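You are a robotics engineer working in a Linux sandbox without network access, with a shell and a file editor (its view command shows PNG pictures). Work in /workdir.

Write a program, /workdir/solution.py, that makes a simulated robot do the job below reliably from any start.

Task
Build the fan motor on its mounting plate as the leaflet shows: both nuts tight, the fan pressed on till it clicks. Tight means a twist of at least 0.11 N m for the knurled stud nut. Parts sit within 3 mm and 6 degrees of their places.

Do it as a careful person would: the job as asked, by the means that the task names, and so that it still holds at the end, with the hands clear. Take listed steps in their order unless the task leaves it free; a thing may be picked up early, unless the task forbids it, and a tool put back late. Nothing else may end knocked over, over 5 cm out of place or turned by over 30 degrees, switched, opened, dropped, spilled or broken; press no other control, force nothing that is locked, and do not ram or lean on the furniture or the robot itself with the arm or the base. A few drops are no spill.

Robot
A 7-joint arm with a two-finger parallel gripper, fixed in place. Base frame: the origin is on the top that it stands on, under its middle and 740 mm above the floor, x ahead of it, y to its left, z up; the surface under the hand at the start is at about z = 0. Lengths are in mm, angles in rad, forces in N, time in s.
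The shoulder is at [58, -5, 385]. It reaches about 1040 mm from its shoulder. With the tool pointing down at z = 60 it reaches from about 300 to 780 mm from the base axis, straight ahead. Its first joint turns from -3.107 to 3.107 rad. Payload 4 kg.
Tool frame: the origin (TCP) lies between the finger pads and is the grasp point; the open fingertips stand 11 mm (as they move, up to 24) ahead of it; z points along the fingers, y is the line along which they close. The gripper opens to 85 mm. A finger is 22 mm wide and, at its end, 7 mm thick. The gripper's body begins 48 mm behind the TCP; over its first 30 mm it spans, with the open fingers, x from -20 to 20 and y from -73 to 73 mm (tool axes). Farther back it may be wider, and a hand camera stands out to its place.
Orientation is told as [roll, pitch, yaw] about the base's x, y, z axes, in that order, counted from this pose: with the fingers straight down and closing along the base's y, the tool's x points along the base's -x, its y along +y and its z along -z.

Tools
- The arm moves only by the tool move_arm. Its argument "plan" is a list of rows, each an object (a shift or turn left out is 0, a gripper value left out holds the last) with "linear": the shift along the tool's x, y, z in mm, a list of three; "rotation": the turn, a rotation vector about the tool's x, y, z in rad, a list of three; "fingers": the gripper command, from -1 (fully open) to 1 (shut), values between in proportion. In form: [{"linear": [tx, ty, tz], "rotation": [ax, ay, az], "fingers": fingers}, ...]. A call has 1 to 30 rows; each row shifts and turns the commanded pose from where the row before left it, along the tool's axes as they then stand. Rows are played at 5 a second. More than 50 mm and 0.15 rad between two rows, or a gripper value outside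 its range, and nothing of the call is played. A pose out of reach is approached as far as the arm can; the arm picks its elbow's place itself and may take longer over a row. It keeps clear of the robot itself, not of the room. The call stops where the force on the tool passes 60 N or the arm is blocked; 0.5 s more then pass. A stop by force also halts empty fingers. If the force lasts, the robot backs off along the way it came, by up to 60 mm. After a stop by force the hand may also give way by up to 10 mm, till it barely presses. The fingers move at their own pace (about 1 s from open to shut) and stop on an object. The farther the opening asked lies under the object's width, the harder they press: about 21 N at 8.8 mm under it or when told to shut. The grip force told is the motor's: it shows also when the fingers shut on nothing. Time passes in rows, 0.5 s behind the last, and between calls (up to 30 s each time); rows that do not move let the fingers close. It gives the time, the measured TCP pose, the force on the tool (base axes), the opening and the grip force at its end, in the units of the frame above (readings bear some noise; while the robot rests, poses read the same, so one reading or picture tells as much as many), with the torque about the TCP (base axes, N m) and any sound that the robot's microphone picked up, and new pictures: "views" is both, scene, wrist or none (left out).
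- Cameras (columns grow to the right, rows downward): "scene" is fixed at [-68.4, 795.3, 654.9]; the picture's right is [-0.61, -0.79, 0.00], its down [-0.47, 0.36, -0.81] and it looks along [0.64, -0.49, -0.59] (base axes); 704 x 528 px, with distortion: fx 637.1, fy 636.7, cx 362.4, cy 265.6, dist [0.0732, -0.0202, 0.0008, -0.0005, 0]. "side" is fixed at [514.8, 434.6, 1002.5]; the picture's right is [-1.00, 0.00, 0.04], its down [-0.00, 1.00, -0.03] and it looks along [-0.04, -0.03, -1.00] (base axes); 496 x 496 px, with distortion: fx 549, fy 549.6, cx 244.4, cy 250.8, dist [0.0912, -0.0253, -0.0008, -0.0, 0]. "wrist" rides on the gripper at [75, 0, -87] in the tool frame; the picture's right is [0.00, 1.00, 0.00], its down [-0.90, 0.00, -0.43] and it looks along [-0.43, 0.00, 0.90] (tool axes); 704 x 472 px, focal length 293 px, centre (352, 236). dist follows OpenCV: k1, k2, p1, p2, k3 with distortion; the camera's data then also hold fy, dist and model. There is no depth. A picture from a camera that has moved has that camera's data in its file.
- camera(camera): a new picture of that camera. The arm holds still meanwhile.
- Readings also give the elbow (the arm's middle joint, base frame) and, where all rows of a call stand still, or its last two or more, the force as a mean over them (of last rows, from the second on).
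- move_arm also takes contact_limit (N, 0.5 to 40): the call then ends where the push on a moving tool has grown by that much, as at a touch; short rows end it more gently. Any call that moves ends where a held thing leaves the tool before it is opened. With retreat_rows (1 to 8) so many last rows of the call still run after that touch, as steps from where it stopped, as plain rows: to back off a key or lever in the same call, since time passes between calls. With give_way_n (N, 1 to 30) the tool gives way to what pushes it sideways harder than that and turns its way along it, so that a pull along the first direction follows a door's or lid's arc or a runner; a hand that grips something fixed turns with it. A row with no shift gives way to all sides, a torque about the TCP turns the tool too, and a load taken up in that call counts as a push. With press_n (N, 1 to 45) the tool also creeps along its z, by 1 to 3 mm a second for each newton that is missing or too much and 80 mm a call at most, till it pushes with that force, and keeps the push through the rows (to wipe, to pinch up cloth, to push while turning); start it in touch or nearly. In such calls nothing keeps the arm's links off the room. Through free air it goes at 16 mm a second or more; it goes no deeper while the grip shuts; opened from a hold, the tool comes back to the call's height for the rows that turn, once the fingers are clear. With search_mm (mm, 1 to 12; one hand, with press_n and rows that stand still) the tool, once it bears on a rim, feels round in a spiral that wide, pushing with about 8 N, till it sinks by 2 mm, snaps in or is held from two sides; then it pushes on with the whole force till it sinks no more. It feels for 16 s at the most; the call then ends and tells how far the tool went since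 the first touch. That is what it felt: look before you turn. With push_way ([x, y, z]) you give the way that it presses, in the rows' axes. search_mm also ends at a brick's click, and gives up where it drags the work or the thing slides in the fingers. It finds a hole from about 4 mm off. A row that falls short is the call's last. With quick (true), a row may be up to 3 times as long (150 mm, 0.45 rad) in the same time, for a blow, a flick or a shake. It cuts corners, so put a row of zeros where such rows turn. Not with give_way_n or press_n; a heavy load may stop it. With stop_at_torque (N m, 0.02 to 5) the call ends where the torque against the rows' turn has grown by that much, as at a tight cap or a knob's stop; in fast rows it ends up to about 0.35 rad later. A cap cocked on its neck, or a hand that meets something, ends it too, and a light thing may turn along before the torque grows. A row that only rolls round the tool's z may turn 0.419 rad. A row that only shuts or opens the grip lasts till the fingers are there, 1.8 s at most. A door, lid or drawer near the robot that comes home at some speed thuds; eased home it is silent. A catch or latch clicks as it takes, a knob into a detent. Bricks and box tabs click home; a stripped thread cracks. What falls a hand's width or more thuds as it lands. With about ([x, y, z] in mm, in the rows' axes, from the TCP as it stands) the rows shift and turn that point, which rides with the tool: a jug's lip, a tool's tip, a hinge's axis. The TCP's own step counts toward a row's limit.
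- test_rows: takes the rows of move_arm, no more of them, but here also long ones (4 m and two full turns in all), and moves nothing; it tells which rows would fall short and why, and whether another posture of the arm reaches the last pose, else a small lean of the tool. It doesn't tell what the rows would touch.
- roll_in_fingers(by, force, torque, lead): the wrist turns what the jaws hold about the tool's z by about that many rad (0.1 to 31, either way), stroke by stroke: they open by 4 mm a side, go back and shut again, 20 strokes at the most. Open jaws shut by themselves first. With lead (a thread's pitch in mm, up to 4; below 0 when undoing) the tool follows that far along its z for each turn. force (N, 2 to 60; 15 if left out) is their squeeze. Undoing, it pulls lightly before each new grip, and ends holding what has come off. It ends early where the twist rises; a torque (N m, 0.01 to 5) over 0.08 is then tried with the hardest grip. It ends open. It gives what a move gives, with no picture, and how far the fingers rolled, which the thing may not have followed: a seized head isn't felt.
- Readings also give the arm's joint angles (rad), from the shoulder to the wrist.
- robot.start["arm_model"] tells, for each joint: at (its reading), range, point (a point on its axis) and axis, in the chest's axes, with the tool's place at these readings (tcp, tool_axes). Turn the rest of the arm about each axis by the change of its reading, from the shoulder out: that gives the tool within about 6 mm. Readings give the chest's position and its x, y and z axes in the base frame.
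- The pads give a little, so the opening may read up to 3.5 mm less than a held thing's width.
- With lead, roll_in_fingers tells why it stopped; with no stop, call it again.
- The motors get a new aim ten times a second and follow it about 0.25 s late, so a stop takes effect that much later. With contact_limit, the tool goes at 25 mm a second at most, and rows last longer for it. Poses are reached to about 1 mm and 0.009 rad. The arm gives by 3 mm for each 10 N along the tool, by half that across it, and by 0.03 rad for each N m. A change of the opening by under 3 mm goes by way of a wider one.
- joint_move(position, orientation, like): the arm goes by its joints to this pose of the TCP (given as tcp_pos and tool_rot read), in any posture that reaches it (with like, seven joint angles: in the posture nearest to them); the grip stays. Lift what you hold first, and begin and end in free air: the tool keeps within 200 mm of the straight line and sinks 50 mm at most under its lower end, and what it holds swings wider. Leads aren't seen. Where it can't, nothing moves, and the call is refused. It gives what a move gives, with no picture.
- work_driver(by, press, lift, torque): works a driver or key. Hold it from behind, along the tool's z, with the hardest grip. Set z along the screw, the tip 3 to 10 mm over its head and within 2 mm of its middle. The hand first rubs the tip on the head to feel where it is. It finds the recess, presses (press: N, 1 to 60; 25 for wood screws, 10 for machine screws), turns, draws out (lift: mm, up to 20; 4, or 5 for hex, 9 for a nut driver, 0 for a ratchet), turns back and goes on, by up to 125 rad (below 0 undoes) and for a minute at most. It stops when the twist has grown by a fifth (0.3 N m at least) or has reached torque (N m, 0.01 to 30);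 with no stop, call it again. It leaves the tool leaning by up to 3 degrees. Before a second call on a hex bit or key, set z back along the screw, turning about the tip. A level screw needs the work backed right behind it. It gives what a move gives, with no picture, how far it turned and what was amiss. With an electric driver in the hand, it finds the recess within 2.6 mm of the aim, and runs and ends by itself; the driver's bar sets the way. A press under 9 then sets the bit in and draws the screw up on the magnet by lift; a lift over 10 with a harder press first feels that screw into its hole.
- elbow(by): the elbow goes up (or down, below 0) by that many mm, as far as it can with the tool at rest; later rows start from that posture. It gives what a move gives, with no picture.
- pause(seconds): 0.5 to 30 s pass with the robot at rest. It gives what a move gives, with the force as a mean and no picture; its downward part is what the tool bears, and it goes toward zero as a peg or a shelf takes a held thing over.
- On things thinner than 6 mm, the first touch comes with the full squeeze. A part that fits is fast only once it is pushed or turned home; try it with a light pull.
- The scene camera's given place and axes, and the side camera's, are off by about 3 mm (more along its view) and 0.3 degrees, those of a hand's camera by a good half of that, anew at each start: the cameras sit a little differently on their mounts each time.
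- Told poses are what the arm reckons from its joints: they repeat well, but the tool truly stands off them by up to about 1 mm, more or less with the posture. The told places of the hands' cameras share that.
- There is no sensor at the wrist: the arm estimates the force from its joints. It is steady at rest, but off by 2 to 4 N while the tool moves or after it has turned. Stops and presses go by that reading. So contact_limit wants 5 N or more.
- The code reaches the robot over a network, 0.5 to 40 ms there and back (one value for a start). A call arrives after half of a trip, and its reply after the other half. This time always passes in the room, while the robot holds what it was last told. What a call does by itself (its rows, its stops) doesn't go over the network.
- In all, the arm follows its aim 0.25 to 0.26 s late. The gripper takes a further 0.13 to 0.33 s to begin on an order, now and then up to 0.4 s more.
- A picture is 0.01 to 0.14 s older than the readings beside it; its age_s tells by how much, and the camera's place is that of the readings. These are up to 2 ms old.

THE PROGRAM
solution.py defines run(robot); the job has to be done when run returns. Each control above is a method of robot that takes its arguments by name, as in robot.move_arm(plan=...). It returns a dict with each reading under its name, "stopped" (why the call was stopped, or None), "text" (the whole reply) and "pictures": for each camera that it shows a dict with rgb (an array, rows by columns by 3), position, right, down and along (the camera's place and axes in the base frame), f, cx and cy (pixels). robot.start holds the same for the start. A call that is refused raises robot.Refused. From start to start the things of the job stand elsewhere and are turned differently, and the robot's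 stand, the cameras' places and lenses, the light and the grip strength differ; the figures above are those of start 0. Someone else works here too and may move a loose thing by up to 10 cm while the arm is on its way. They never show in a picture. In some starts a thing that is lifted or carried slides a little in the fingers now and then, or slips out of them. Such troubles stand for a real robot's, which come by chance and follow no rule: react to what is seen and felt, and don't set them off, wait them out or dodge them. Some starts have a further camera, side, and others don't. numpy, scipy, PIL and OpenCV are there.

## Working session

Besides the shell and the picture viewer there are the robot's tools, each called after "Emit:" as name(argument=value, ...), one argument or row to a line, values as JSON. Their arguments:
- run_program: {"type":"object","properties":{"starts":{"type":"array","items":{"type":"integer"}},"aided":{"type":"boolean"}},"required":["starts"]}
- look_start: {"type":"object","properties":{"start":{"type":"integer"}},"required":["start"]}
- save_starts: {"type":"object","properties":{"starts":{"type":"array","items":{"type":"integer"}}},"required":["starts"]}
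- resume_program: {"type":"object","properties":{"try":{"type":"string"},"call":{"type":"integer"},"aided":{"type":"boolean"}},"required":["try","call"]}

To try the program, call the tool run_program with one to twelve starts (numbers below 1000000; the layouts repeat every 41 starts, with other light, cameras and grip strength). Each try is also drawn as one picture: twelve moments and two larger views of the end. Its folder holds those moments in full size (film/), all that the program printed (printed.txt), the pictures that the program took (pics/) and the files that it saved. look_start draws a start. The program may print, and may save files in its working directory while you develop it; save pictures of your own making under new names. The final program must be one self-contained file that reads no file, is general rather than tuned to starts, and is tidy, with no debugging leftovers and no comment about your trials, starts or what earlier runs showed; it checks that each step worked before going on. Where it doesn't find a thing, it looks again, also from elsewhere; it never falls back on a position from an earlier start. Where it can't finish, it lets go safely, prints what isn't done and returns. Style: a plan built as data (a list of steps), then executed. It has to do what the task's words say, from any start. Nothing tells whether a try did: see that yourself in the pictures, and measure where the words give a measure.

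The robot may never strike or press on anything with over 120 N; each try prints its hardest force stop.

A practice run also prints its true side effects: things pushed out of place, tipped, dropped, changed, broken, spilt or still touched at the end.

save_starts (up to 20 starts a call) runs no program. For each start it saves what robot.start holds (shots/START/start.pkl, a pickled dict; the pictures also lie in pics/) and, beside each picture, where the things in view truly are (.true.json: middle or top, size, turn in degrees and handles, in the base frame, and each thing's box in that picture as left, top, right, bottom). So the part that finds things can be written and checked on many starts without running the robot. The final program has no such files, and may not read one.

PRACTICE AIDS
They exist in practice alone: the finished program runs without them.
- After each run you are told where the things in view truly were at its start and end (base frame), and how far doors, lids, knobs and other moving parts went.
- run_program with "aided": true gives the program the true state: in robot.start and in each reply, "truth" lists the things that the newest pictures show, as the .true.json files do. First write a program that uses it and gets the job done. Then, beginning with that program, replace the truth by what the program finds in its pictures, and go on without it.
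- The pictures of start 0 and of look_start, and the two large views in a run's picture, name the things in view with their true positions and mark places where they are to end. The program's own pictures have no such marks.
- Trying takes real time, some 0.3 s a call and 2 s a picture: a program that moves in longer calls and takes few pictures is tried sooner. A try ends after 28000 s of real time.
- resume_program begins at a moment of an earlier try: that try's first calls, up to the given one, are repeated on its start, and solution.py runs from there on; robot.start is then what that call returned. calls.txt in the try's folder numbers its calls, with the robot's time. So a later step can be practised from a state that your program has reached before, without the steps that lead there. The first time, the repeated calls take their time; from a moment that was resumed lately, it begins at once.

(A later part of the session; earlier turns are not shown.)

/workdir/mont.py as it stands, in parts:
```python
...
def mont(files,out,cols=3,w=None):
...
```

```bash
cd /workdir && ls && cat solution.py
```

```text
base0.py
base1.py
mont.py
pics
runs
shots
solution.py
start0
survey.py
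tools.py
v
import numpy as np, pickle, time
from scipy.spatial.transform import Rotation as Rot
R0=np.diag([-1.,1.,-1.])
def rot_of(rpy): return Rot.from_euler('xyz',rpy).as_matrix()@R0
def Rz(a): return Rot.from_euler('z',a).as_matrix()
def down(yaw,tilt=0.): return Rz(yaw)@R0@Rot.from_euler('y',tilt).as_matrix()
def tip(w): return np.sqrt(57.5**2-(w/2-5.5)**2)-33
def fing(w): return float(np.clip(1-2*w/85,-1,1))
CAM=np.array([75.,0,-87]); ALONG=np.array([-0.43,0,0.903])
SKIP=('clock','tcp_pos','tool_rot','ft_force','torque','grip_width','finger_force','joint','elbow','chest')
class Arm:
    def __init__(s,robot):
        s.r=robot; s.last=robot.start; s.log=[]; s.sync()
    def sync(s): s.ap=s.p; s.aR=s.R
    @property
    def p(s): return np.array(s.last['tcp_pos'],float)
    @property
    def R(s): return rot_of(s.last['tool_rot'])
    def show(s,tag):
        l=s.last
        extra=[x for x in l['text'].split('\n') if not x.startswith(SKIP)]
        print(f"{l['clock']:6.1f} {tag:10s}",l['tcp_pos'],'e',np.round(s.p-s.ap,1),np.round(Rot.from_matrix(s.R@s.aR.T).as_rotvec()*1000).astype(int),'F',l['ft_force'],'T',l['torque'],'w',l['grip_width'],l['finger_force'],extra or '')
    def go(s,p,R=None,step=40,turn=0.14,w=None,tag=None,**k):
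        R=s.aR if R is None else R; p=np.array(p,float)
        rv=Rot.from_matrix(s.aR.T@R).as_rotvec()
        n=int(max(1,np.ceil(np.linalg.norm(p-s.ap)/step),np.ceil(np.linalg.norm(rv)/turn)))
        rows=[];Rc=s.aR
        for i in range(n):
            rows.append({'linear':(Rc.T@(p-s.ap)/n).tolist(),'rotation':(rv/n).tolist()})
            Rc=Rc@Rot.from_rotvec(rv/n).as_matrix()
        if w is not None: rows[0]['fingers']=fing(w)
        s.ap=p; s.aR=R
        for i in range(0,len(rows),30):
            s.last=s.r.move_arm(plan=rows[i:i+30],**k)
            if s.last['stopped']: break
        if tag or s.last['stopped']: s.show(tag or 'STOP')
        if s.last['stopped']: s.sync()
        return s.last
    def z(s,z,**k): return s.go([s.ap[0],s.ap[1],z],**k)
    def grip(s,w,tag=None):
        s.last=s.r.move_arm(plan=[{'fingers':fing(w)}])
        if tag: s.show(tag)
    def snap(s,name,cam='wrist'):
        r=s.r.camera(camera=cam); pic=dict(r['pictures'][cam]); pic['name']=name; pic['tcp']=s.p; pic['R']=s.R; pic['truth']=r.get('truth'); pic['w']=s.last['grip_width']; pic['q']=s.last['joint angles']
        s.log.append(pic); return pic
    def save(s,fn='log.pkl'): pickle.dump(s.log,open(fn,'wb'))
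class Arm2(Arm):
    def go(s,p,R=None,free=True,**k):
        d=np.linalg.norm(np.array(p)-s.ap)
        l=Arm.go(s,p,R,**k)
        if free and not l['stopped']:
            if np.linalg.norm(s.p-s.ap)>4: s.show('SHORT'); s.sync()
            elif d>3:
                s.ap=s.ap+0.4*(s.p-s.ap); s.aR=Rot.from_rotvec(0.15*Rot.from_matrix(s.R@s.aR.T).as_rotvec()).as_matrix()@s.aR
        ex=[x for x in l['text'].split('\n') if not x.startswith(SKIP+('mean',))]
        if ex and not l['stopped']: print('   note',l['clock'],ex)
        return l
def run(robot):
    a=Arm2(robot)
    try: job(a,robot)
    finally: a.save()
Ry=lambda t:Rot.from_euler('y',t).as_matrix()
def job(a,robot):
    t0=time.time()
    a.z(350); a.go([440,300,350],down(0)); a.snap('survey0'); a.go([440,290,340],down(-np.pi/2)); T=a.snap('survey')['truth']
    def get(n,T): return [t for t in T if n in t['name'] and 'board' not in t['name'] and t['foot_top_z'][0]<18]
    M=np.array([*get('plate',T)[0]['centre'][:2],0])+[0,-16,0]; Z=np.array([0,0,1.])
    for y in (-np.pi,-np.pi/2,0):
        a.go(M+[0,16,150]-Rz(y)[:,0]*(-15),down(y)); a.snap(f'plate{y:.1f}')
    a.go(M+[-35,0,135]); a.snap('plateb')
    a.go(M+[-190,10,220]); T=T+a.snap('boardr')['truth']
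    a.go(M+[220,0,220]); a.snap('boardc')
    steps=[('bracket',24,15,13,0,(0,0),26,104),('spacer',13,8,12,0,(29,0),34,104),('spacer',13,8,12,0,(-29,0),34,104),
      ('frame',42,8,11,-16.8,(0,-1.1),48,104),('coil',26,8,26,0,(0,41.6),41,59),('rotor',6,10,72,0,(0,0),20,42),
      ('spacer',13,8,12,0,(29,0),66,104),('spacer',13,8,12,0,(-29,0),66,104),('bracket',24,15,14,0,(0,0),80,126),
      ('nut',16,8,11,0,(29,0),93,104),('nut',16,8,11,0,(-29,0),93,104),('fan',18,8,23,0,(0,0),114,126)]
    a.go([440,290,340],down(-np.pi/2)); T=a.snap('survey2')['truth']; used=[]
    for k,(n,w,foot,tz,gy,xy,seat,entry) in enumerate(steps):
        t=min([t for t in get(n,T) if t not in used],key=lambda t:np.hypot(t['centre'][0]-60,t['centre'][1])); used.append(t)
        top=t['foot_top_z'][1]
        def pose(t):
            yaw=np.radians(t['yaw']%360-180); c=np.array([*t['centre'][:2],t['foot_top_z'][0]])
            c=c+Rz(yaw)[:,1]*gy+Rz(yaw)[:,0]*(2 if n=='fan' else 0)
            if n not in('bracket','frame','coil'): yaw=0
            for lean in np.arange(0,.5,.01):
                G=Ry(-lean)@down(0); off=Z*(tz-foot+4+5*np.sin(lean))-G[:,2]*(tip(w)-4)
                p=c+Rz(yaw)@off; R=Rz(yaw)@G
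                if np.linalg.norm((p-309.5*R[:,2]-[60,0,385])[:2])<716: break
            return p,R,off,G
        def again(t,pic):
            c=get(n,pic['truth'])
            u=min(c,key=lambda u:np.linalg.norm(np.subtract(u['centre'],t['centre']))) if c else t
            if np.linalg.norm(np.subtract(u['centre'],t['centre']))>1.5: print('   MOVED',t,u)
            return u
        p,R,off,G=pose(t)
        a.go([p[0]-(25 if p[0]>660 else 0),p[1],170],R,w=85); a.go([p[0],p[1],max(top+40,130)]); t=again(t,a.snap(f'{k}{n}_hi')); p,R,off,G=pose(t)
        a.go([p[0],p[1],top+32],R,w=w+22); t=again(t,a.snap(f'{k}{n}_lo')); p,R,off,G=pose(t)
        a.go(p,R,step=5,contact_limit=10); a.grip(0); g=(a.last['grip_width'],a.last['finger_force']); a.snap(f'{k}{n}_shut')
        a.go(p+Z*20,step=5); a.go(p+Z*90); q=M+[*xy,0]+off; a.go([p[0]-(25 if p[0]>660 else 0),p[1],140+off[2]]); a.go(q+Z*140,G)
        a.go(q+Z*(max(entry,104)+8)); a.go(q+Z*(entry+4),step=5,contact_limit=8); pic=a.snap(f'{k}{n}_hover')
        f=lambda T:[(np.round(np.array(t['centre'])-M).astype(int).tolist(),int(t['yaw']),t['tilt']) for t in T if n in t['name'] and 'board' not in t['name'] and t['foot_top_z'][0]>seat-3 and abs(t['centre'][0]-M[0]-xy[0])<20]
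        h=f(pic['truth']); g2=a.last['grip_width']
        if g2<3:
            print(k,n,'LOST',g); a.z(200); a.go([440,290,340],down(-np.pi/2),w=85); print([t for t in a.snap('lost')['truth'] if n in t['name']]); return
        a.go(q+Z*(entry-4),step=1,free=False); e=a.p[2]-a.ap[2]
        if e>2.5:
            a.go(q+Z*(entry+.5),free=False)
            a.last=robot.move_arm(plan=[{}]*3,press_n=8,search_mm=3); a.show('search'); a.sync(); q[:2]=a.p[:2]
        if k==8: a.go(q+Z*106,step=3,contact_limit=10,free=False); a.go(q+Z*100,step=1,free=False)
        a.go(q+Z*(seat+3),step=4,contact_limit=10,free=False)
        a.go(q+Z*(seat-2),step=1,contact_limit=12,free=False); sz=a.p[2]-q[2]-seat
        a.z(a.p[2],free=False); a.grip(w+5); a.z(175,step=20); a.grip(85); pic=a.snap(f'{k}{n}_done')
        print(k,n,g,g2,'hov',h,'e',round(e,1),'seat',round(sz,1),'done',f(pic['truth']),a.last['clock'],int(time.time()-t0))
```

```bash
cd /workdir && cat tools.py mont.py && ls runs && ls runs/013_start1 && cat runs/013_start11/printed.txt | head -80
```

```text
import numpy as np,cv2,pickle,json
from mont import mont
def proj(pic,P):
    d=np.asarray(P,float)-pic['position']
    z=d@pic['along']
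    return np.stack([pic['cx']+pic['f']*(d@pic['right'])/z,pic['cy']+pic['f']*(d@pic['down'])/z],-1)
def plane(pic,o,ex,ey,half,res=10,grid=10,off=0.5):
    hx,hy=(half,half) if np.isscalar(half) else half
    u=(np.arange(int(2*hx*res))+.5)/res-hx; v=(np.arange(int(2*hy*res))+.5)/res-hy
    P=np.array(o,float)+u[None,:,None]*np.array(ex)-v[:,None,None]*np.array(ey)
    uv=(proj(pic,P)-off).astype(np.float32)
    im=cv2.remap(np.ascontiguousarray(pic['rgb'][:,:,::-1]),uv[...,0],uv[...,1],cv2.INTER_CUBIC)
    if grid:
        ov=im.copy()
        for g in np.arange(-int(hx//grid)*grid,hx,grid):
            x=int((g+hx)*res); cv2.line(ov,(x,0),(x,im.shape[0]),(0,0,255),1); cv2.putText(im,str(int(g)),(x+2,12),0,.45,(0,255,255));cv2.putText(ov,str(int(g)),(x+2,12),0,.45,(0,255,255))
        for g in np.arange(-int(hy//grid)*grid,hy,grid):
            y=int((hy-g)*res); cv2.line(ov,(0,y),(im.shape[1],y),(0,0,255),1); cv2.putText(im,str(int(g)),(2,y-2),0,.45,(0,255,255));cv2.putText(ov,str(int(g)),(2,y-2),0,.45,(0,255,255))
        im=cv2.addWeighted(im,.6,ov,.4,0)
    return im
def ortho(pic,c,yaw,half,res=10,grid=10):
    return plane(pic,c,[np.cos(yaw),np.sin(yaw),0],[-np.sin(yaw),np.cos(yaw),0],half,res,grid)
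def tri(obs):
    A=np.zeros((3,3));b=np.zeros(3)
    for pic,(u,v) in obs:
        d=pic['along']+pic['right']*(u-pic['cx'])/pic['f']+pic['down']*(v-pic['cy'])/pic['f']; d/=np.linalg.norm(d)
        M=np.eye(3)-np.outer(d,d);A+=M;b+=M@pic['position']
    return np.linalg.solve(A,b)
import sys,cv2,numpy as np
def mont(files,out,cols=3,w=None):
    ims=[cv2.imread(f) if isinstance(f,str) else f for f in files]
    if w: ims=[cv2.resize(i,(w,int(i.shape[0]*w/i.shape[1])),interpolation=cv2.INTER_AREA if w<i.shape[1] else cv2.INTER_CUBIC) for i in ims]
    H=max(i.shape[0] for i in ims);W=max(i.shape[1] for i in ims)
    rows=(len(ims)+cols-1)//cols
    M=np.zeros((rows*H,cols*W,3),np.uint8)
    for k,i in enumerate(ims):
        M[k//cols*H:k//cols*H+i.shape[0],k%cols*W:k%cols*W+i.shape[1]]=i
    cv2.imwrite(out,M)
if __name__=='__main__':
    mont(sys.argv[4:],sys.argv[1],int(sys.argv[2]),int(sys.argv[3]) or None)
004_start0
005_start0
006_start0
007_start0
008_start0
009_start0
010_start0
011_start0
012_start0
013_start1
013_start11
013_start12
013_start29
013_start3
013_start8
calls.txt
film
film.png
log.pkl
pics
printed.txt
solution.py
   5.0 SHORT      [440.1, 297.4, 347.7] e [0.1 7.4 7.7] [  -4   -3 1332] F [0.0, -0.3, -0.2] T [0.29, -0.07, 0.18] w 85.2 0.0 ['out of reach, approached as far as the arm can: row 3 (row 3: joint 6, 7 at its end (1 is at the shoulder); short by 1.0 mm and 0.122 rad)']
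   note 5.0 ['out of reach, approached as far as the arm can: row 3 (row 3: joint 6, 7 at its end (1 is at the shoulder); short by 1.0 mm and 0.122 rad)']
   5.7 SHORT      [439.8, 295.8, 347.5] e [-35.2 -24.2 197.5] [   2  -10 2894] F [-0.2, -0.4, -0.1] T [0.13, -0.08, 0.24] w 85.2 0.1 ['out of reach, approached as far as the arm can: row 1 (row 1: joint 6, 7 at its end (1 is at the shoulder); short by 9.0 mm and 0.14 rad)']
   note 5.7 ['out of reach, approached as far as the arm can: row 1 (row 1: joint 6, 7 at its end (1 is at the shoulder); short by 9.0 mm and 0.14 rad)']
   6.5 SHORT      [439.8, 295.9, 345.5] e [-50.2  -9.1 195.5] [   6   -5 1323] F [0.0, -1.2, 0.1] T [0.28, -0.09, 0.25] w 85.2 0.0 ['out of reach, approached as far as the arm can: row 1 (row 1: joint 6, 7 at its end (1 is at the shoulder); short by 19.0 mm and 0.122 rad)']
   note 6.5 ['out of reach, approached as far as the arm can: row 1 (row 1: joint 6, 7 at its end (1 is at the shoulder); short by 19.0 mm and 0.122 rad)']
  15.1 SHORT      [618.0, 305.2, 219.3] e [-92.    1.2  -0.7] [ 0 -3 -3] F [-1.9, -0.4, 0.7] T [0.07, -0.26, 0.37] w 85.2 0.0 ['out of reach, approached as far as the arm can: row 9 (row 9: joint 7 at its end (1 is at the shoulder); short by 18.0 mm and 0.0 rad)']
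   note 15.1 ['out of reach, approached as far as the arm can: row 9 (row 9: joint 7 at its end (1 is at the shoulder); short by 18.0 mm and 0.0 rad)']
  15.8 SHORT      [616.2, 306.6, 220.3] e [ 176.2   16.6 -119.7] [  -4   -4 1567] F [-1.3, -0.2, 0.3] T [0.02, -0.32, 0.25] w 85.2 0.0 ['out of reach, approached as far as the arm can: row 1 (row 1: joint 7 at its end (1 is at the shoulder); short by 16.0 mm and 0.122 rad)']
   note 15.8 ['out of reach, approached as far as the arm can: row 1 (row 1: joint 7 at its end (1 is at the shoulder); short by 16.0 mm and 0.122 rad)']
  16.6 SHORT      [616.2, 306.6, 220.2] e [-32.1 -94.   50.2] [ 14  84 310] F [-1.1, -0.3, 0.3] T [0.07, -0.27, 0.21] w 85.2 0.0 ['out of reach, approached as far as the arm can: row 1 (row 1: joint 7 at its end (1 is at the shoulder); short by 37.0 mm and 0.105 rad)']
   note 16.6 ['out of reach, approached as far as the arm can: row 1 (row 1: joint 7 at its end (1 is at the shoulder); short by 37.0 mm and 0.105 rad)']
  17.3 SHORT      [616.1, 306.8, 219.6] e [-57.2 -93.8  89.6] [0 0 0] F [-1.1, -0.4, 0.5] T [0.19, -0.25, 0.16] w 85.2 0.0 ['out of reach, approached as far as the arm can: row 1 (row 1: joint 7 at its end (1 is at the shoulder); short by 34.0 mm and 0.0 rad)']
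   note 17.3 ['out of reach, approached as far as the arm can: row 1 (row 1: joint 7 at its end (1 is at the shoulder); short by 34.0 mm and 0.0 rad)']
  18.6 SHORT      [616.6, 307.5, 218.3] e [-56.7 -93.1 163.3] [ 14  84 310] F [-0.8, -0.4, 0.2] T [0.08, -0.3, 0.21] w 46.3 0.1 ['out of reach, approached as far as the arm can: row 1 (row 1: joint 7 at its end (1 is at the shoulder); short by 38.0 mm and 0.07 rad)']
   note 18.6 ['out of reach, approached as far as the arm can: row 1 (row 1: joint 7 at its end (1 is at the shoulder); short by 38.0 mm and 0.07 rad)']
  22.4 SHORT      [605.0, 334.0, 185.3] e [-68.3 -66.6 147.8] [ -2  70 353] F [0.4, 0.3, 0.9] T [0.1, 0.0, -0.06] w 46.3 0.1 
  31.4 SHORT      [612.0, 402.0, 106.1] e [-61.3   1.4  48.6] [  5 -22 185] F [0.1, 0.2, 0.5] T [-0.02, 0.0, 0.01] w 0.0 25.0 
  32.2 SHORT      [613.6, 402.1, 107.4] e [-59.7   1.5 -20.1] [ 5 -8  9] F [-0.4, -0.1, 0.3] T [-0.11, -0.03, 0.18] w 0.0 25.1 ['out of reach, approached as far as the arm can: row 1 (row 1: joint 7 at its end (1 is at the shoulder); short by 30.0 mm and 0.0 rad)']
   note 32.2 ['out of reach, approached as far as the arm can: row 1 (row 1: joint 7 at its end (1 is at the shoulder); short by 30.0 mm and 0.0 rad)']
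  32.9 SHORT      [615.6, 403.2, 111.9] e [-32.7   2.6 -50.6] [0 0 0] F [-0.1, 0.3, 0.1] T [-0.18, -0.02, 0.1] w 0.0 24.4 ['out of reach, approached as far as the arm can: row 1 (row 1: joint 7 at its end (1 is at the shoulder); short by 28.0 mm and 0.0 rad)']
   note 32.9 ['out of reach, approached as far as the arm can: row 1 (row 1: joint 7 at its end (1 is at the shoulder); short by 28.0 mm and 0.0 rad)']
0 bracket LOST (0.0, 24.7)
  38.6 SHORT      [479.9, 301.5, 223.1] e [  39.9   11.5 -116.9] [ -55  -57 1309] F [-0.1, -0.8, 0.4] T [0.11, -0.03, -0.04] w 85.2 0.2 ['out of reach, approached as far as the arm can: row 3 (row 3: joint 7 at its end (1 is at the shoulder); short by 12.0 mm and 0.14 rad)']
   note 38.6 ['out of reach, approached as far as the arm can: row 3 (row 3: joint 7 at its end (1 is at the shoulder); short by 12.0 mm and 0.14 rad)']
[{'name': 'bearing bracket', 'centre': [774.0, 368.0, 19.0], 'size': [74.0, 24.0, 8.0], 'yaw': 162.0, 'tilt': 0, 'foot_top_z': [15.0, 23.0]}, {'name': 'bearing bracket', 'centre': [675.0, 400.0, 19.0], 'size': [74.0, 24.0, 8.0], 'yaw': 162.0, 'tilt': 0, 'foot_top_z': [15.0, 23.0]}]
```

```bash
cd /workdir && python -c "
import pickle,numpy as np
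np.set_printoptions(precision=2,suppress=True,linewidth=200)
for s in range(0,60):
    d=pickle.load(open(f'shots/{s}/start.pkl','rb'))
    print(s,np.array(d['joint angles']),d['tcp_pos'],np.array(d['tool_rot']),d['chest position'])
print(d.keys()); print(d['arm_model'])
"

```

```text
0 [-0.31  0.61 -0.9   1.41  0.48  1.34  2.54] [534.6, 97.3, 352.4] [ 0. -0. -0.] [0.0, 0.1, 384.8]
1 [-0.23  0.41 -0.79  1.94  0.36  0.93  2.41] [401.4, 130.4, 277.7] [0. 0. 0.] [-0.1, -0.1, 384.9]
2 [ 0.78  0.31 -0.09  1.66  0.03  1.17  2.27] [336.4, 313.0, 352.0] [ 0.  0. -0.] [0.0, -0.0, 384.8]
3 [-0.8   0.63 -1.34  1.7   0.63  1.33  2.48] [460.0, 12.9, 347.4] [ 0. -0.  0.] [-0.1, 0.1, 384.9]
4 [ 1.26  0.44 -0.2   1.67  0.1   1.04  1.65] [134.3, 439.4, 296.8] [0. 0. 0.] [0.1, 0.0, 384.8]
5 [ 1.14  0.59 -0.17  1.46  0.11  1.1   1.81] [225.2, 484.8, 283.2] [ 0.  0. -0.] [-0.0, 0.1, 384.7]
6 [ 1.22  0.41 -0.14  1.63  0.06  1.11  1.77] [171.0, 429.9, 322.8] [0. 0. 0.] [0.1, 0.1, 384.7]
7 [-0.44  0.68 -0.98  1.47  0.57  1.3   2.55] [540.3, 56.1, 326.6] [0. 0. 0.] [0.1, 0.0, 384.8]
8 [-0.55  0.72 -1.    1.52  0.63  1.24  2.6 ] [544.1, 8.7, 294.9] [ 0. -0. -0.] [-0.1, 0.0, 384.7]
9 [ 0.08  0.59 -0.57  1.5   0.33  1.15  2.43] [503.2, 204.5, 301.4] [ 0.  0. -0.] [0.1, -0.1, 384.8]
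10 [-0.05  0.39 -0.68  1.84  0.28  1.01  2.4 ] [406.6, 171.8, 301.2] [0. 0. 0.] [-0.1, 0.0, 384.7]
11 [ 0.32  0.69  0.9   1.45 -0.55  1.27 -2.51] [566.9, -92.7, 297.7] [0. 0. 0.] [-0.1, 0.2, 384.8]
12 [ 1.14  0.45 -0.1   1.84  0.05  0.85  1.88] [206.3, 392.6, 248.3] [0. 0. 0.] [-0.0, -0.1, 384.8]
13 [ 0.69  0.55 -0.2   1.46  0.12  1.14  2.23] [402.6, 365.0, 305.0] [ 0.  0. -0.] [0.1, -0.1, 384.7]
14 [-0.39  0.68 -1.06  1.41  0.59  1.39  2.47] [535.8, 91.6, 352.7] [0. 0. 0.] [0.1, -0.1, 385.0]
15 [ 0.7   0.4  -0.14  1.66  0.06  1.09  2.28] [365.0, 317.4, 316.8] [ 0.  0. -0.] [0.2, -0.1, 384.7]
16 [ 0.33  0.64  0.79  1.61 -0.49  1.11 -2.56] [539.2, -74.3, 268.6] [-0. -0.  0.] [0.1, 0.1, 384.9]
17 [ 0.92  0.54 -0.15  1.47  0.08  1.14  2.06] [324.4, 421.8, 305.5] [0. 0. 0.] [0.1, -0.0, 384.6]
18 [ 0.03  0.59 -0.66  1.47  0.37  1.22  2.4 ] [503.5, 204.3, 320.5] [0. 0. 0.] [-0.0, -0.2, 384.8]
19 [ 1.04  0.31 -0.07  1.69  0.02  1.14  2.02] [247.0, 369.0, 344.8] [0. 0. 0.] [0.0, -0.0, 384.8]
20 [ 1.35  0.39 -0.1   1.59  0.04  1.16  1.68] [125.9, 442.3, 340.8] [ 0. -0. -0.] [-0.1, -0.1, 384.7]
21 [ 1.3   0.43 -0.16  1.81  0.08  0.91  1.64] [121.8, 414.6, 267.2] [ 0.  0. -0.] [-0.1, -0.2, 384.7]
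22 [ 0.72  0.63 -0.15  1.46  0.11  1.05  2.24] [415.7, 377.7, 259.4] [0. 0. 0.] [-0.0, -0.1, 384.7]
23 [ 0.81  0.55 -0.02  1.48  0.01  1.11  2.31] [400.8, 366.6, 294.3] [0. 0. 0.] [0.0, -0.1, 385.0]
24 [ 1.32  0.36 -0.12  1.66  0.05  1.12  1.69] [127.7, 423.8, 333.6] [ 0.  0. -0.] [-0.1, 0.0, 384.7]
25 [ 0.3   0.66  0.8   1.63 -0.53  1.08 -2.5 ] [535.5, -90.1, 252.1] [ 0.    0.   -0.01] [0.1, 0.2, 384.7]
26 [ 1.32  0.4  -0.1   1.62  0.04  1.12  1.7 ] [135.8, 439.4, 326.1] [ 0.  0. -0.] [-0.2, 0.1, 384.7]
27 [ 0.02  0.59 -0.67  1.47  0.37  1.21  2.4 ] [505.0, 201.0, 320.0] [ 0.  0. -0.] [0.0, -0.0, 384.8]
28 [ 0.35  0.59  0.91  1.66 -0.51  1.14 -2.45] [510.4, -102.2, 287.0] [ 0. -0.  0.] [-0.2, 0.1, 384.8]
29 [-0.57  0.52 -1.18  1.7   0.5   1.27  2.42] [449.2, 83.4, 352.3] [0. 0. 0.] [-0.0, 0.0, 384.9]
30 [-0.38  0.69 -0.93  1.52  0.58  1.22  2.51] [538.4, 72.8, 296.1] [-0. -0.  0.] [0.2, -0.1, 384.8]
31 [ 0.54  0.35 -0.24  1.69  0.09  1.11  2.34] [376.7, 276.5, 331.1] [ 0.  0. -0.] [-0.1, 0.2, 384.6]
32 [-0.4   0.68 -1.06  1.41  0.59  1.39  2.47] [536.4, 87.2, 352.4] [ 0.  0. -0.] [-0.1, -0.0, 384.8]
33 [ 0.1   0.64 -0.55  1.56  0.37  1.04  2.39] [503.9, 210.7, 259.0] [0. 0. 0.] [0.0, -0.2, 384.8]
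34 [ 0.7   0.84  1.45  1.52 -0.84  1.52 -2.4 ] [543.2, -13.1, 328.9] [0. 0. 0.] [0.0, -0.0, 384.9]
35 [-0.26  0.65 -0.89  1.48  0.52  1.26  2.45] [529.1, 123.6, 319.7] [0. 0. 0.] [-0.0, -0.1, 384.8]
36 [ 0.98  0.57 -0.15  1.41  0.09  1.17  2.  ] [304.1, 450.0, 308.8] [0. 0. 0.] [-0.1, 0.2, 384.6]
37 [ 1.45  0.38 -0.07  1.62  0.03  1.15  1.61] [88.5, 438.3, 337.2] [-0.  0.  0.] [0.0, 0.0, 384.9]
38 [ 0.56  0.51 -0.2   1.43  0.1   1.21  2.38] [445.7, 311.6, 333.5] [ 0. -0. -0.] [-0.0, 0.1, 384.7]
39 [ 0.32  0.51 -0.37  1.39  0.19  1.27  2.44] [483.1, 256.1, 352.4] [0. 0. 0.] [0.0, -0.1, 384.8]
40 [-0.5   0.72 -1.07  1.62  0.67  1.21  2.44] [516.7, 55.7, 288.0] [-0.  0. -0.] [-0.0, -0.1, 384.9]
41 [ 0.51  0.56  0.94  1.7  -0.49  1.14 -2.57] [505.5, -45.3, 293.9] [ 0.  0. -0.] [-0.0, 0.1, 384.7]
42 [ 1.05  0.39 -0.13  1.78  0.06  0.98  1.93] [229.9, 380.9, 290.7] [ 0. -0. -0.] [-0.1, -0.0, 384.8]
43 [ 0.14  0.54 -0.55  1.5   0.29  1.19  2.4 ] [482.6, 224.5, 323.1] [0. 0. 0.] [-0.1, -0.1, 384.8]
44 [-0.46  0.57 -1.11  1.6   0.53  1.3   2.41] [477.2, 100.5, 352.5] [0. 0. 0.] [0.0, 0.0, 385.0]
45 [-0.21  0.63 -0.77  1.74  0.51  0.99  2.39] [486.4, 124.7, 246.4] [0. 0. 0.] [-0.1, -0.0, 384.6]
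46 [ 0.46  0.63  0.87  1.54 -0.5   1.21 -2.65] [548.8, -30.6, 298.3] [0. 0. 0.] [0.1, -0.1, 384.7]
47 [ 0.22  0.66  0.78  1.63 -0.51  1.07 -2.44] [529.5, -122.6, 252.3] [0. 0. 0.] [-0.1, -0.2, 384.7]
48 [ 1.37  0.65 -0.19  1.45  0.13  1.06  1.55] [104.6, 520.6, 259.4] [-0.  0. -0.] [-0.0, -0.1, 384.7]
49 [-0.53  0.79 -1.02  1.57  0.71  1.19  2.51] [543.5, 20.6, 264.1] [ 0. -0. -0.] [-0.1, -0.1, 384.7]
50 [-0.33  0.37 -0.76  1.7   0.27  1.19  2.64] [450.0, 91.6, 351.7] [0. 0. 0.] [-0.2, 0.1, 385.0]
51 [ 1.1   0.6  -0.12  1.44  0.08  1.1   1.91] [262.1, 476.1, 281.5] [0. 0. 0.] [-0.0, 0.0, 384.8]
52 [ 0.3   0.58  0.87  1.51 -0.46  1.26 -2.51] [532.3, -109.8, 325.1] [-0.  0.  0.] [-0.0, -0.0, 384.9]
53 [ 0.73  0.48 -0.14  1.46  0.07  1.21  2.27] [392.2, 354.6, 336.9] [0. 0. 0.] [-0.0, 0.1, 384.9]
54 [ 0.84  0.5  -0.17  1.67  0.1   0.98  2.1 ] [324.4, 375.4, 268.3] [ 0.  0. -0.] [-0.1, 0.1, 384.9]
55 [ 1.38  0.44 -0.14  1.64  0.07  1.07  1.59] [97.8, 448.9, 307.4] [0. 0. 0.] [0.1, -0.1, 384.8]
56 [ 0.38  0.62 -0.34  1.4   0.21  1.17  2.4 ] [495.1, 285.3, 297.7] [ 0. -0.  0.] [-0.1, 0.0, 384.9]
57 [ 1.28  0.65 -0.09  1.44  0.07  1.06  1.76] [182.2, 512.0, 257.6] [0. 0. 0.] [0.0, 0.1, 384.6]
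58 [ 0.6   0.61 -0.17  1.56  0.12  0.98  2.33] [436.8, 323.5, 248.0] [ 0.  0. -0.] [-0.1, -0.1, 384.8]
59 [ 1.39  0.47 -0.13  1.56  0.06  1.12  1.61] [106.3, 467.5, 315.5] [ 0.  0. -0.] [-0.1, -0.1, 384.8]
dict_keys(['stopped', 'text', 'clock', 'tcp_pos', 'tool_rot', 'ft_force', 'torque', 'grip_width', 'finger_force', 'joint angles', 'elbow', 'chest position', 'chest axes', 'pictures', 'arm_model'])
{'at': [1.38666, 0.46548, -0.12514, 1.55893, 0.06266, 1.12015, 1.61391], 'range': [[-3.05433, 3.05433], [-2.19911, 2.19911], [-3.05433, 3.05433], [0.03491, 2.53073], [-3.05433, 3.05433], [-2.04204, 2.04204], [-3.05433, 3.05433]], 'point': [[60.0, 0.0, -128.3], [65.3, -1.0, 0.0], [88.8, 90.7, 188.0], [99.8, 184.0, 376.4], [101.9, 372.0, 286.1], [106.0, 467.3, 240.1], [105.9, 467.4, 72.6]], 'axis': [[0.0, 0.0, 1.0], [-0.9831, 0.1831, 0.0], [-0.0822, -0.4413, -0.8936], [-0.9958, 0.072, 0.056], [-0.0406, -0.8997, 0.4347], [-0.999, 0.045, -0.0003], [-0.0003, -0.0009, 1.0]], 'slides': [False, False, False, False, False, False, False], 'tcp': [106.0, 467.6, -69.4], 'tool_axes': [[-1.0, 0.0018, -0.0003], [0.0018, 1.0, 0.0009], [0.0003, 0.0009, -1.0]]}
```

```bash
cd /workdir && python -c "
import pickle,numpy as np
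np.set_printoptions(precision=2,suppress=True,linewidth=200)
for s in (1,3,8,12):
    L=pickle.load(open(f'runs/013_start{s}/log.pkl','rb'))
    print(s)
    for p in L:
        if p['name'].endswith(('_shut','_hover')) and p['name'][0] in '0358' or p['name'].startswith(('survey','plate')): print('  ',p['name'],np.array(p['q']))
print(L[0].keys())
"

```

```text
1
   survey0 [ 0.2   0.58 -0.78  1.42  0.41  1.31  2.14]
   survey [ 0.4   0.49 -0.39  1.47  0.19  1.22  0.76]
   plate-3.1 [ 0.74  0.73  0.04  1.7  -0.05  0.71 -0.68]
   plate-1.6 [ 0.43  0.78 -0.38  1.69  0.39  0.75  0.57]
   plate0.0 [ 0.24  0.93 -0.77  1.6   0.76  0.94  1.86]
   plateb [ 0.26  0.87 -0.74  1.79  0.8   0.81  1.73]
   survey2 [ 0.29  0.53 -0.58  1.47  0.3   1.24  0.66]
   0bracket_shut [ 0.39  1.37 -0.71  0.82  0.78  1.15  2.08]
   0bracket_hover [ 0.22  0.93 -0.76  1.69  0.81  0.86  1.8 ]
   3frame_shut [ 0.21  1.43 -0.72  0.67  0.78  1.21  2.35]
   3frame_hover [ 0.22  0.92 -0.76  1.7   0.81  0.86  1.81]
   5rotor_shut [ 0.81  0.87 -0.62  1.96  0.88  0.61  1.11]
   5rotor_hover [ 0.22  0.93 -0.76  1.69  0.81  0.87  1.8 ]
   8bracket_shut [ 0.45  1.49 -0.64  0.43  0.78  1.22  2.27]
   8bracket_hover [ 0.29  0.81 -0.7   1.81  0.92  0.77  1.64]
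3
   survey0 [ 0.07  0.7  -1.11  1.42  0.63  1.4   1.96]
   survey [ 0.21  0.56 -0.71  1.46  0.37  1.26  0.6 ]
   plate-3.1 [ 0.44  0.76 -0.21  1.66  0.21  0.75 -0.75]
   plate-1.6 [ 0.16  0.86 -0.62  1.63  0.62  0.86  0.53]
   plate0.0 [ 0.04  1.03 -0.96  1.54  0.93  1.08  1.9 ]
   plateb [ 0.02  0.98 -0.94  1.75  0.97  0.95  1.76]
   survey2 [ 0.18  0.57 -0.77  1.47  0.41  1.26  0.58]
   0bracket_shut [ 0.24  1.4  -0.9   0.9   0.98  1.18  2.37]
   0bracket_hover [ 0.02  1.02 -0.92  1.63  0.95  0.99  1.87]
   3frame_shut [ 0.21  1.53 -0.89  0.44  0.94  1.3   2.77]
   3frame_hover [ 0.04  0.97 -0.87  1.69  0.97  0.92  1.82]
   5rotor_shut [ 0.58  0.85 -0.72  2.15  1.11  0.58  0.99]
   5rotor_hover [ 0.02  1.01 -0.91  1.64  0.94  0.99  1.88]
   8bracket_shut [ 0.36  1.52 -0.9   0.47  1.01  1.22  2.59]
   8bracket_hover [ 0.06  0.9  -0.86  1.77  1.03  0.87  1.72]
8
   survey0 [ 0.12  0.64 -0.97  1.42  0.53  1.35  2.03]
   survey [ 0.3   0.52 -0.56  1.47  0.28  1.24  0.67]
   plate-3.1 [ 0.65  0.74 -0.1   1.69  0.1   0.72 -0.8 ]
   plate-1.6 [ 0.36  0.81 -0.51  1.68  0.52  0.8   0.47]
   plate0.0 [ 0.19  0.98 -0.89  1.59  0.86  1.    1.8 ]
   plateb [ 0.2   0.93 -0.86  1.78  0.9   0.88  1.66]
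   survey2 [ 0.2   0.56 -0.74  1.47  0.39  1.26  0.58]
   0bracket_shut [ 0.34  1.39 -0.87  0.93  0.96  1.16  2.3 ]
   0bracket_hover [ 0.17  0.99 -0.89  1.69  0.93  0.94  1.72]
   3frame_shut [ 0.3   1.52 -0.86  0.44  0.9   1.33  2.73]
   3frame_hover [ 0.16  0.97 -0.88  1.7   0.93  0.93  1.71]
   5rotor_shut [ 0.83  0.89 -0.74  2.04  1.06  0.65  0.84]
   5rotor_hover [ 0.15  1.   -0.91  1.68  0.95  0.96  1.7 ]
   8bracket_shut [ 0.46  1.52 -0.86  0.43  0.95  1.25  2.56]
   8bracket_hover [ 0.19  0.9  -0.88  1.78  1.02  0.91  1.58]
12
   survey0 [ 0.67  0.46  0.01  1.44 -0.01  1.24  2.48]
   survey [ 0.87  0.46  0.35  1.49 -0.17  1.22  1.07]
   plate-3.1 [ 1.11  0.8   0.63  1.72 -0.6   0.83 -0.2 ]
   plate-1.6 [ 0.81  0.73  0.22  1.7  -0.21  0.73  1.08]
   plate0.0 [ 0.54  0.78 -0.22  1.61  0.23  0.78  2.28]
   plateb [ 0.59  0.73 -0.19  1.8   0.22  0.63  2.23]
   survey2 [ 0.73  0.45  0.13  1.49 -0.06  1.2   0.97]
   0bracket_shut [ 0.53  1.3  -0.19  0.8   0.21  1.06  2.49]
   0bracket_hover [ 0.54  0.79 -0.21  1.7   0.23  0.68  2.28]
   3frame_shut [ 0.35  1.44 -0.23  0.47  0.26  1.22  2.71]
   3frame_hover [ 0.56  0.77 -0.19  1.72  0.25  0.65  2.24]
   5rotor_shut [ 1.21  0.72 -0.13  2.1   0.25  0.34  1.6 ]
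   5rotor_hover [ 0.57  0.78 -0.17  1.7   0.19  0.68  2.31]
   8bracket_shut [ 0.54  1.43 -0.13  0.48  0.25  1.08  2.53]
   8bracket_hover [ 0.75  0.67 -0.02  1.86  0.31  0.5   2.11]
dict_keys(['position', 'right', 'down', 'along', 'f', 'cx', 'cy', 'age_s', 'rgb', 'name', 'tcp', 'R', 'truth', 'w', 'q'])
```

```bash
cd /workdir && grep -n "roll_in\|def \|stop_at" runs/008_start0/solution.py | head -30; cat runs/013_start29/printed.txt; tail -12 runs/013_start29/calls.txt; cat runs/013_start12/printed.txt; python - <<'E'
import pickle
from mont import mont
L={p['name']:p for p in pickle.load(open('runs/013_start3/log.pkl','rb'))}
L2={p['name']:p for p in pickle.load(open('runs/013_start12/log.pkl','rb'))}
mont([l[n]['rgb'][:,:,::-1] for n in ('survey','boardr','boardc') for l in (L,L2)],'v/a.png',2)
E
```

```text
4:def rot_of(rpy): return Rot.from_euler('xyz',rpy).as_matrix()@R0
5:def Rz(a): return Rot.from_euler('z',a).as_matrix()
6:def down(yaw,tilt=0.): return Rz(yaw)@R0@Rot.from_euler('y',tilt).as_matrix()
7:def tip(w): return np.sqrt(57.5**2-(w/2-5.5)**2)-33
8:def fing(w): return float(np.clip(1-2*w/85,-1,1))
12:    def __init__(s,robot):
14:    def sync(s): s.ap=s.p; s.aR=s.R
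16:    def p(s): return np.array(s.last['tcp_pos'],float)
18:    def R(s): return rot_of(s.last['tool_rot'])
19:    def show(s,tag):
23:    def go(s,p,R=None,step=40,turn=0.14,w=None,tag=None,**k):
39:    def z(s,z,**k): return s.go([s.ap[0],s.ap[1],z],**k)
40:    def grip(s,w,tag=None):
43:    def snap(s,name,cam='wrist'):
46:    def save(s,fn='log.pkl'): pickle.dump(s.log,open(fn,'wb'))
47:def run(robot):
51:def tr(p,n): print([(t['centre'],t['yaw'],t['tilt']) for t in p['truth'] if n in t['name'] and t['centre'][2]>50])
52:def job(a,robot):
55:        a.last=robot.roll_in_fingers(by=6.28,lead=0.8,torque=0.16); a.show('roll'); print(a.last['joint angles']); p=a.snap('n_roll'); tr(p,'nut')
  34.4 STOP       [647.1, 409.7, 57.5] e [ 0.3 -0.4  0.3] [ 1 -2  1] F [-1.4, 0.7, -1.5] T [-0.27, -0.11, -0.12] w 0.0 34.7 ['stopped in row 5: the held thing left the tool; the commanded pose is now the measured one']
  35.1 STOP       [647.5, 410.7, 59.1] e [  0.7   0.6 -68.1] [ 3 -3 -1] F [-2.0, 0.6, 0.0] T [-0.26, -0.33, -0.29] w 0.0 34.9 ['stopped in row 1: the held thing left the tool; the commanded pose is now the measured one']
0 bracket LOST (24.1, 43.6)
[{'name': 'bearing bracket', 'centre': [732.0, 350.0, 19.0], 'size': [74.0, 24.0, 8.0], 'yaw': 144.0, 'tilt': 0, 'foot_top_z': [15.0, 23.0]}, {'name': 'bearing bracket', 'centre': [647.0, 410.0, 19.0], 'size': [74.0, 24.0, 8.0], 'yaw': 136.0, 'tilt': 0, 'foot_top_z': [15.0, 23.0]}]
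26 32.1 s move_arm
27 32.1 s camera
28 34.4 s move_arm
29 35.1 s move_arm
30 36.2 s move_arm
31 38.9 s move_arm
32 39.6 s move_arm
33 40.5 s move_arm
34 40.5 s camera
35 41.5 s move_arm
36 44.4 s move_arm
37 44.4 s camera
0 bracket (24.0, 43.1) 24.0 hov [([0, -1, 109], 180, 0)] e 0.3 seat 2.5 done [([0, -1, 30], 180, 0)] 53.8 49
1 spacer (12.8, 42.8) 12.8 hov [([28, -1, 115], -170, 0)] e -0.5 seat -0.3 done [([29, 0, 41], -170, 0)] 80.8 75
2 spacer (12.8, 43.2) 12.8 hov [([-29, 0, 115], -170, 1)] e -0.8 seat 0.0 done [([-28, 0, 41], -170, 0)] 109.1 100
3 frame (42.0, 42.6) 42.0 hov [([0, 16, 116], -180, 0)] e 0.1 seat 0.8 done [([0, 16, 57], -180, 0)] 135.8 131
4 coil (26.0, 42.0) 26.0 hov [([1, 41, 79], 180, 0)] e -0.4 seat 1.2 done [([1, 41, 57], -180, 0)] 160.7 161
5 rotor (6.0, 41.5) 6.0 hov [([0, -1, 99], -170, 0)] e -0.1 seat -0.0 done [([0, 0, 73], -170, 0)] 189.9 189
6 spacer (12.8, 42.5) 12.8 hov [([28, -1, 115], -170, 0)] e -0.1 seat 0.3 done [([29, -1, 73], -170, 0)] 215.8 216
7 spacer (12.8, 42.5) 12.8 hov [([-27, -1, 115], -170, 0)] e -0.4 seat -0.2 done [([-29, -1, 73], -170, 0)] 241.3 246
8 bracket (24.0, 43.1) 24.0 hov [([0, -1, 133], -180, 0)] e -0.7 seat 0.4 done [([0, 0, 84], -180, 0)] 269.1 282
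9 nut (15.5, 43.2) 15.5 hov [([29, -1, 113], -170, 0)] e 0.4 seat 0.1 done [([29, 0, 99], -170, 0)] 293.6 310
10 nut (15.5, 42.7) 15.5 hov [([-29, 0, 115], -170, 0)] e -0.2 seat -0.7 done [([-29, 0, 99], -170, 0)] 318.0 338
   note 338.3 ['heard: snap']
11 fan (17.5, 42.6) 17.5 hov [([-3, -1, 143], -170, 0)] e -0.6 seat -0.1 done [([-2, -1, 127], -170, 0)] 342.9 369
```

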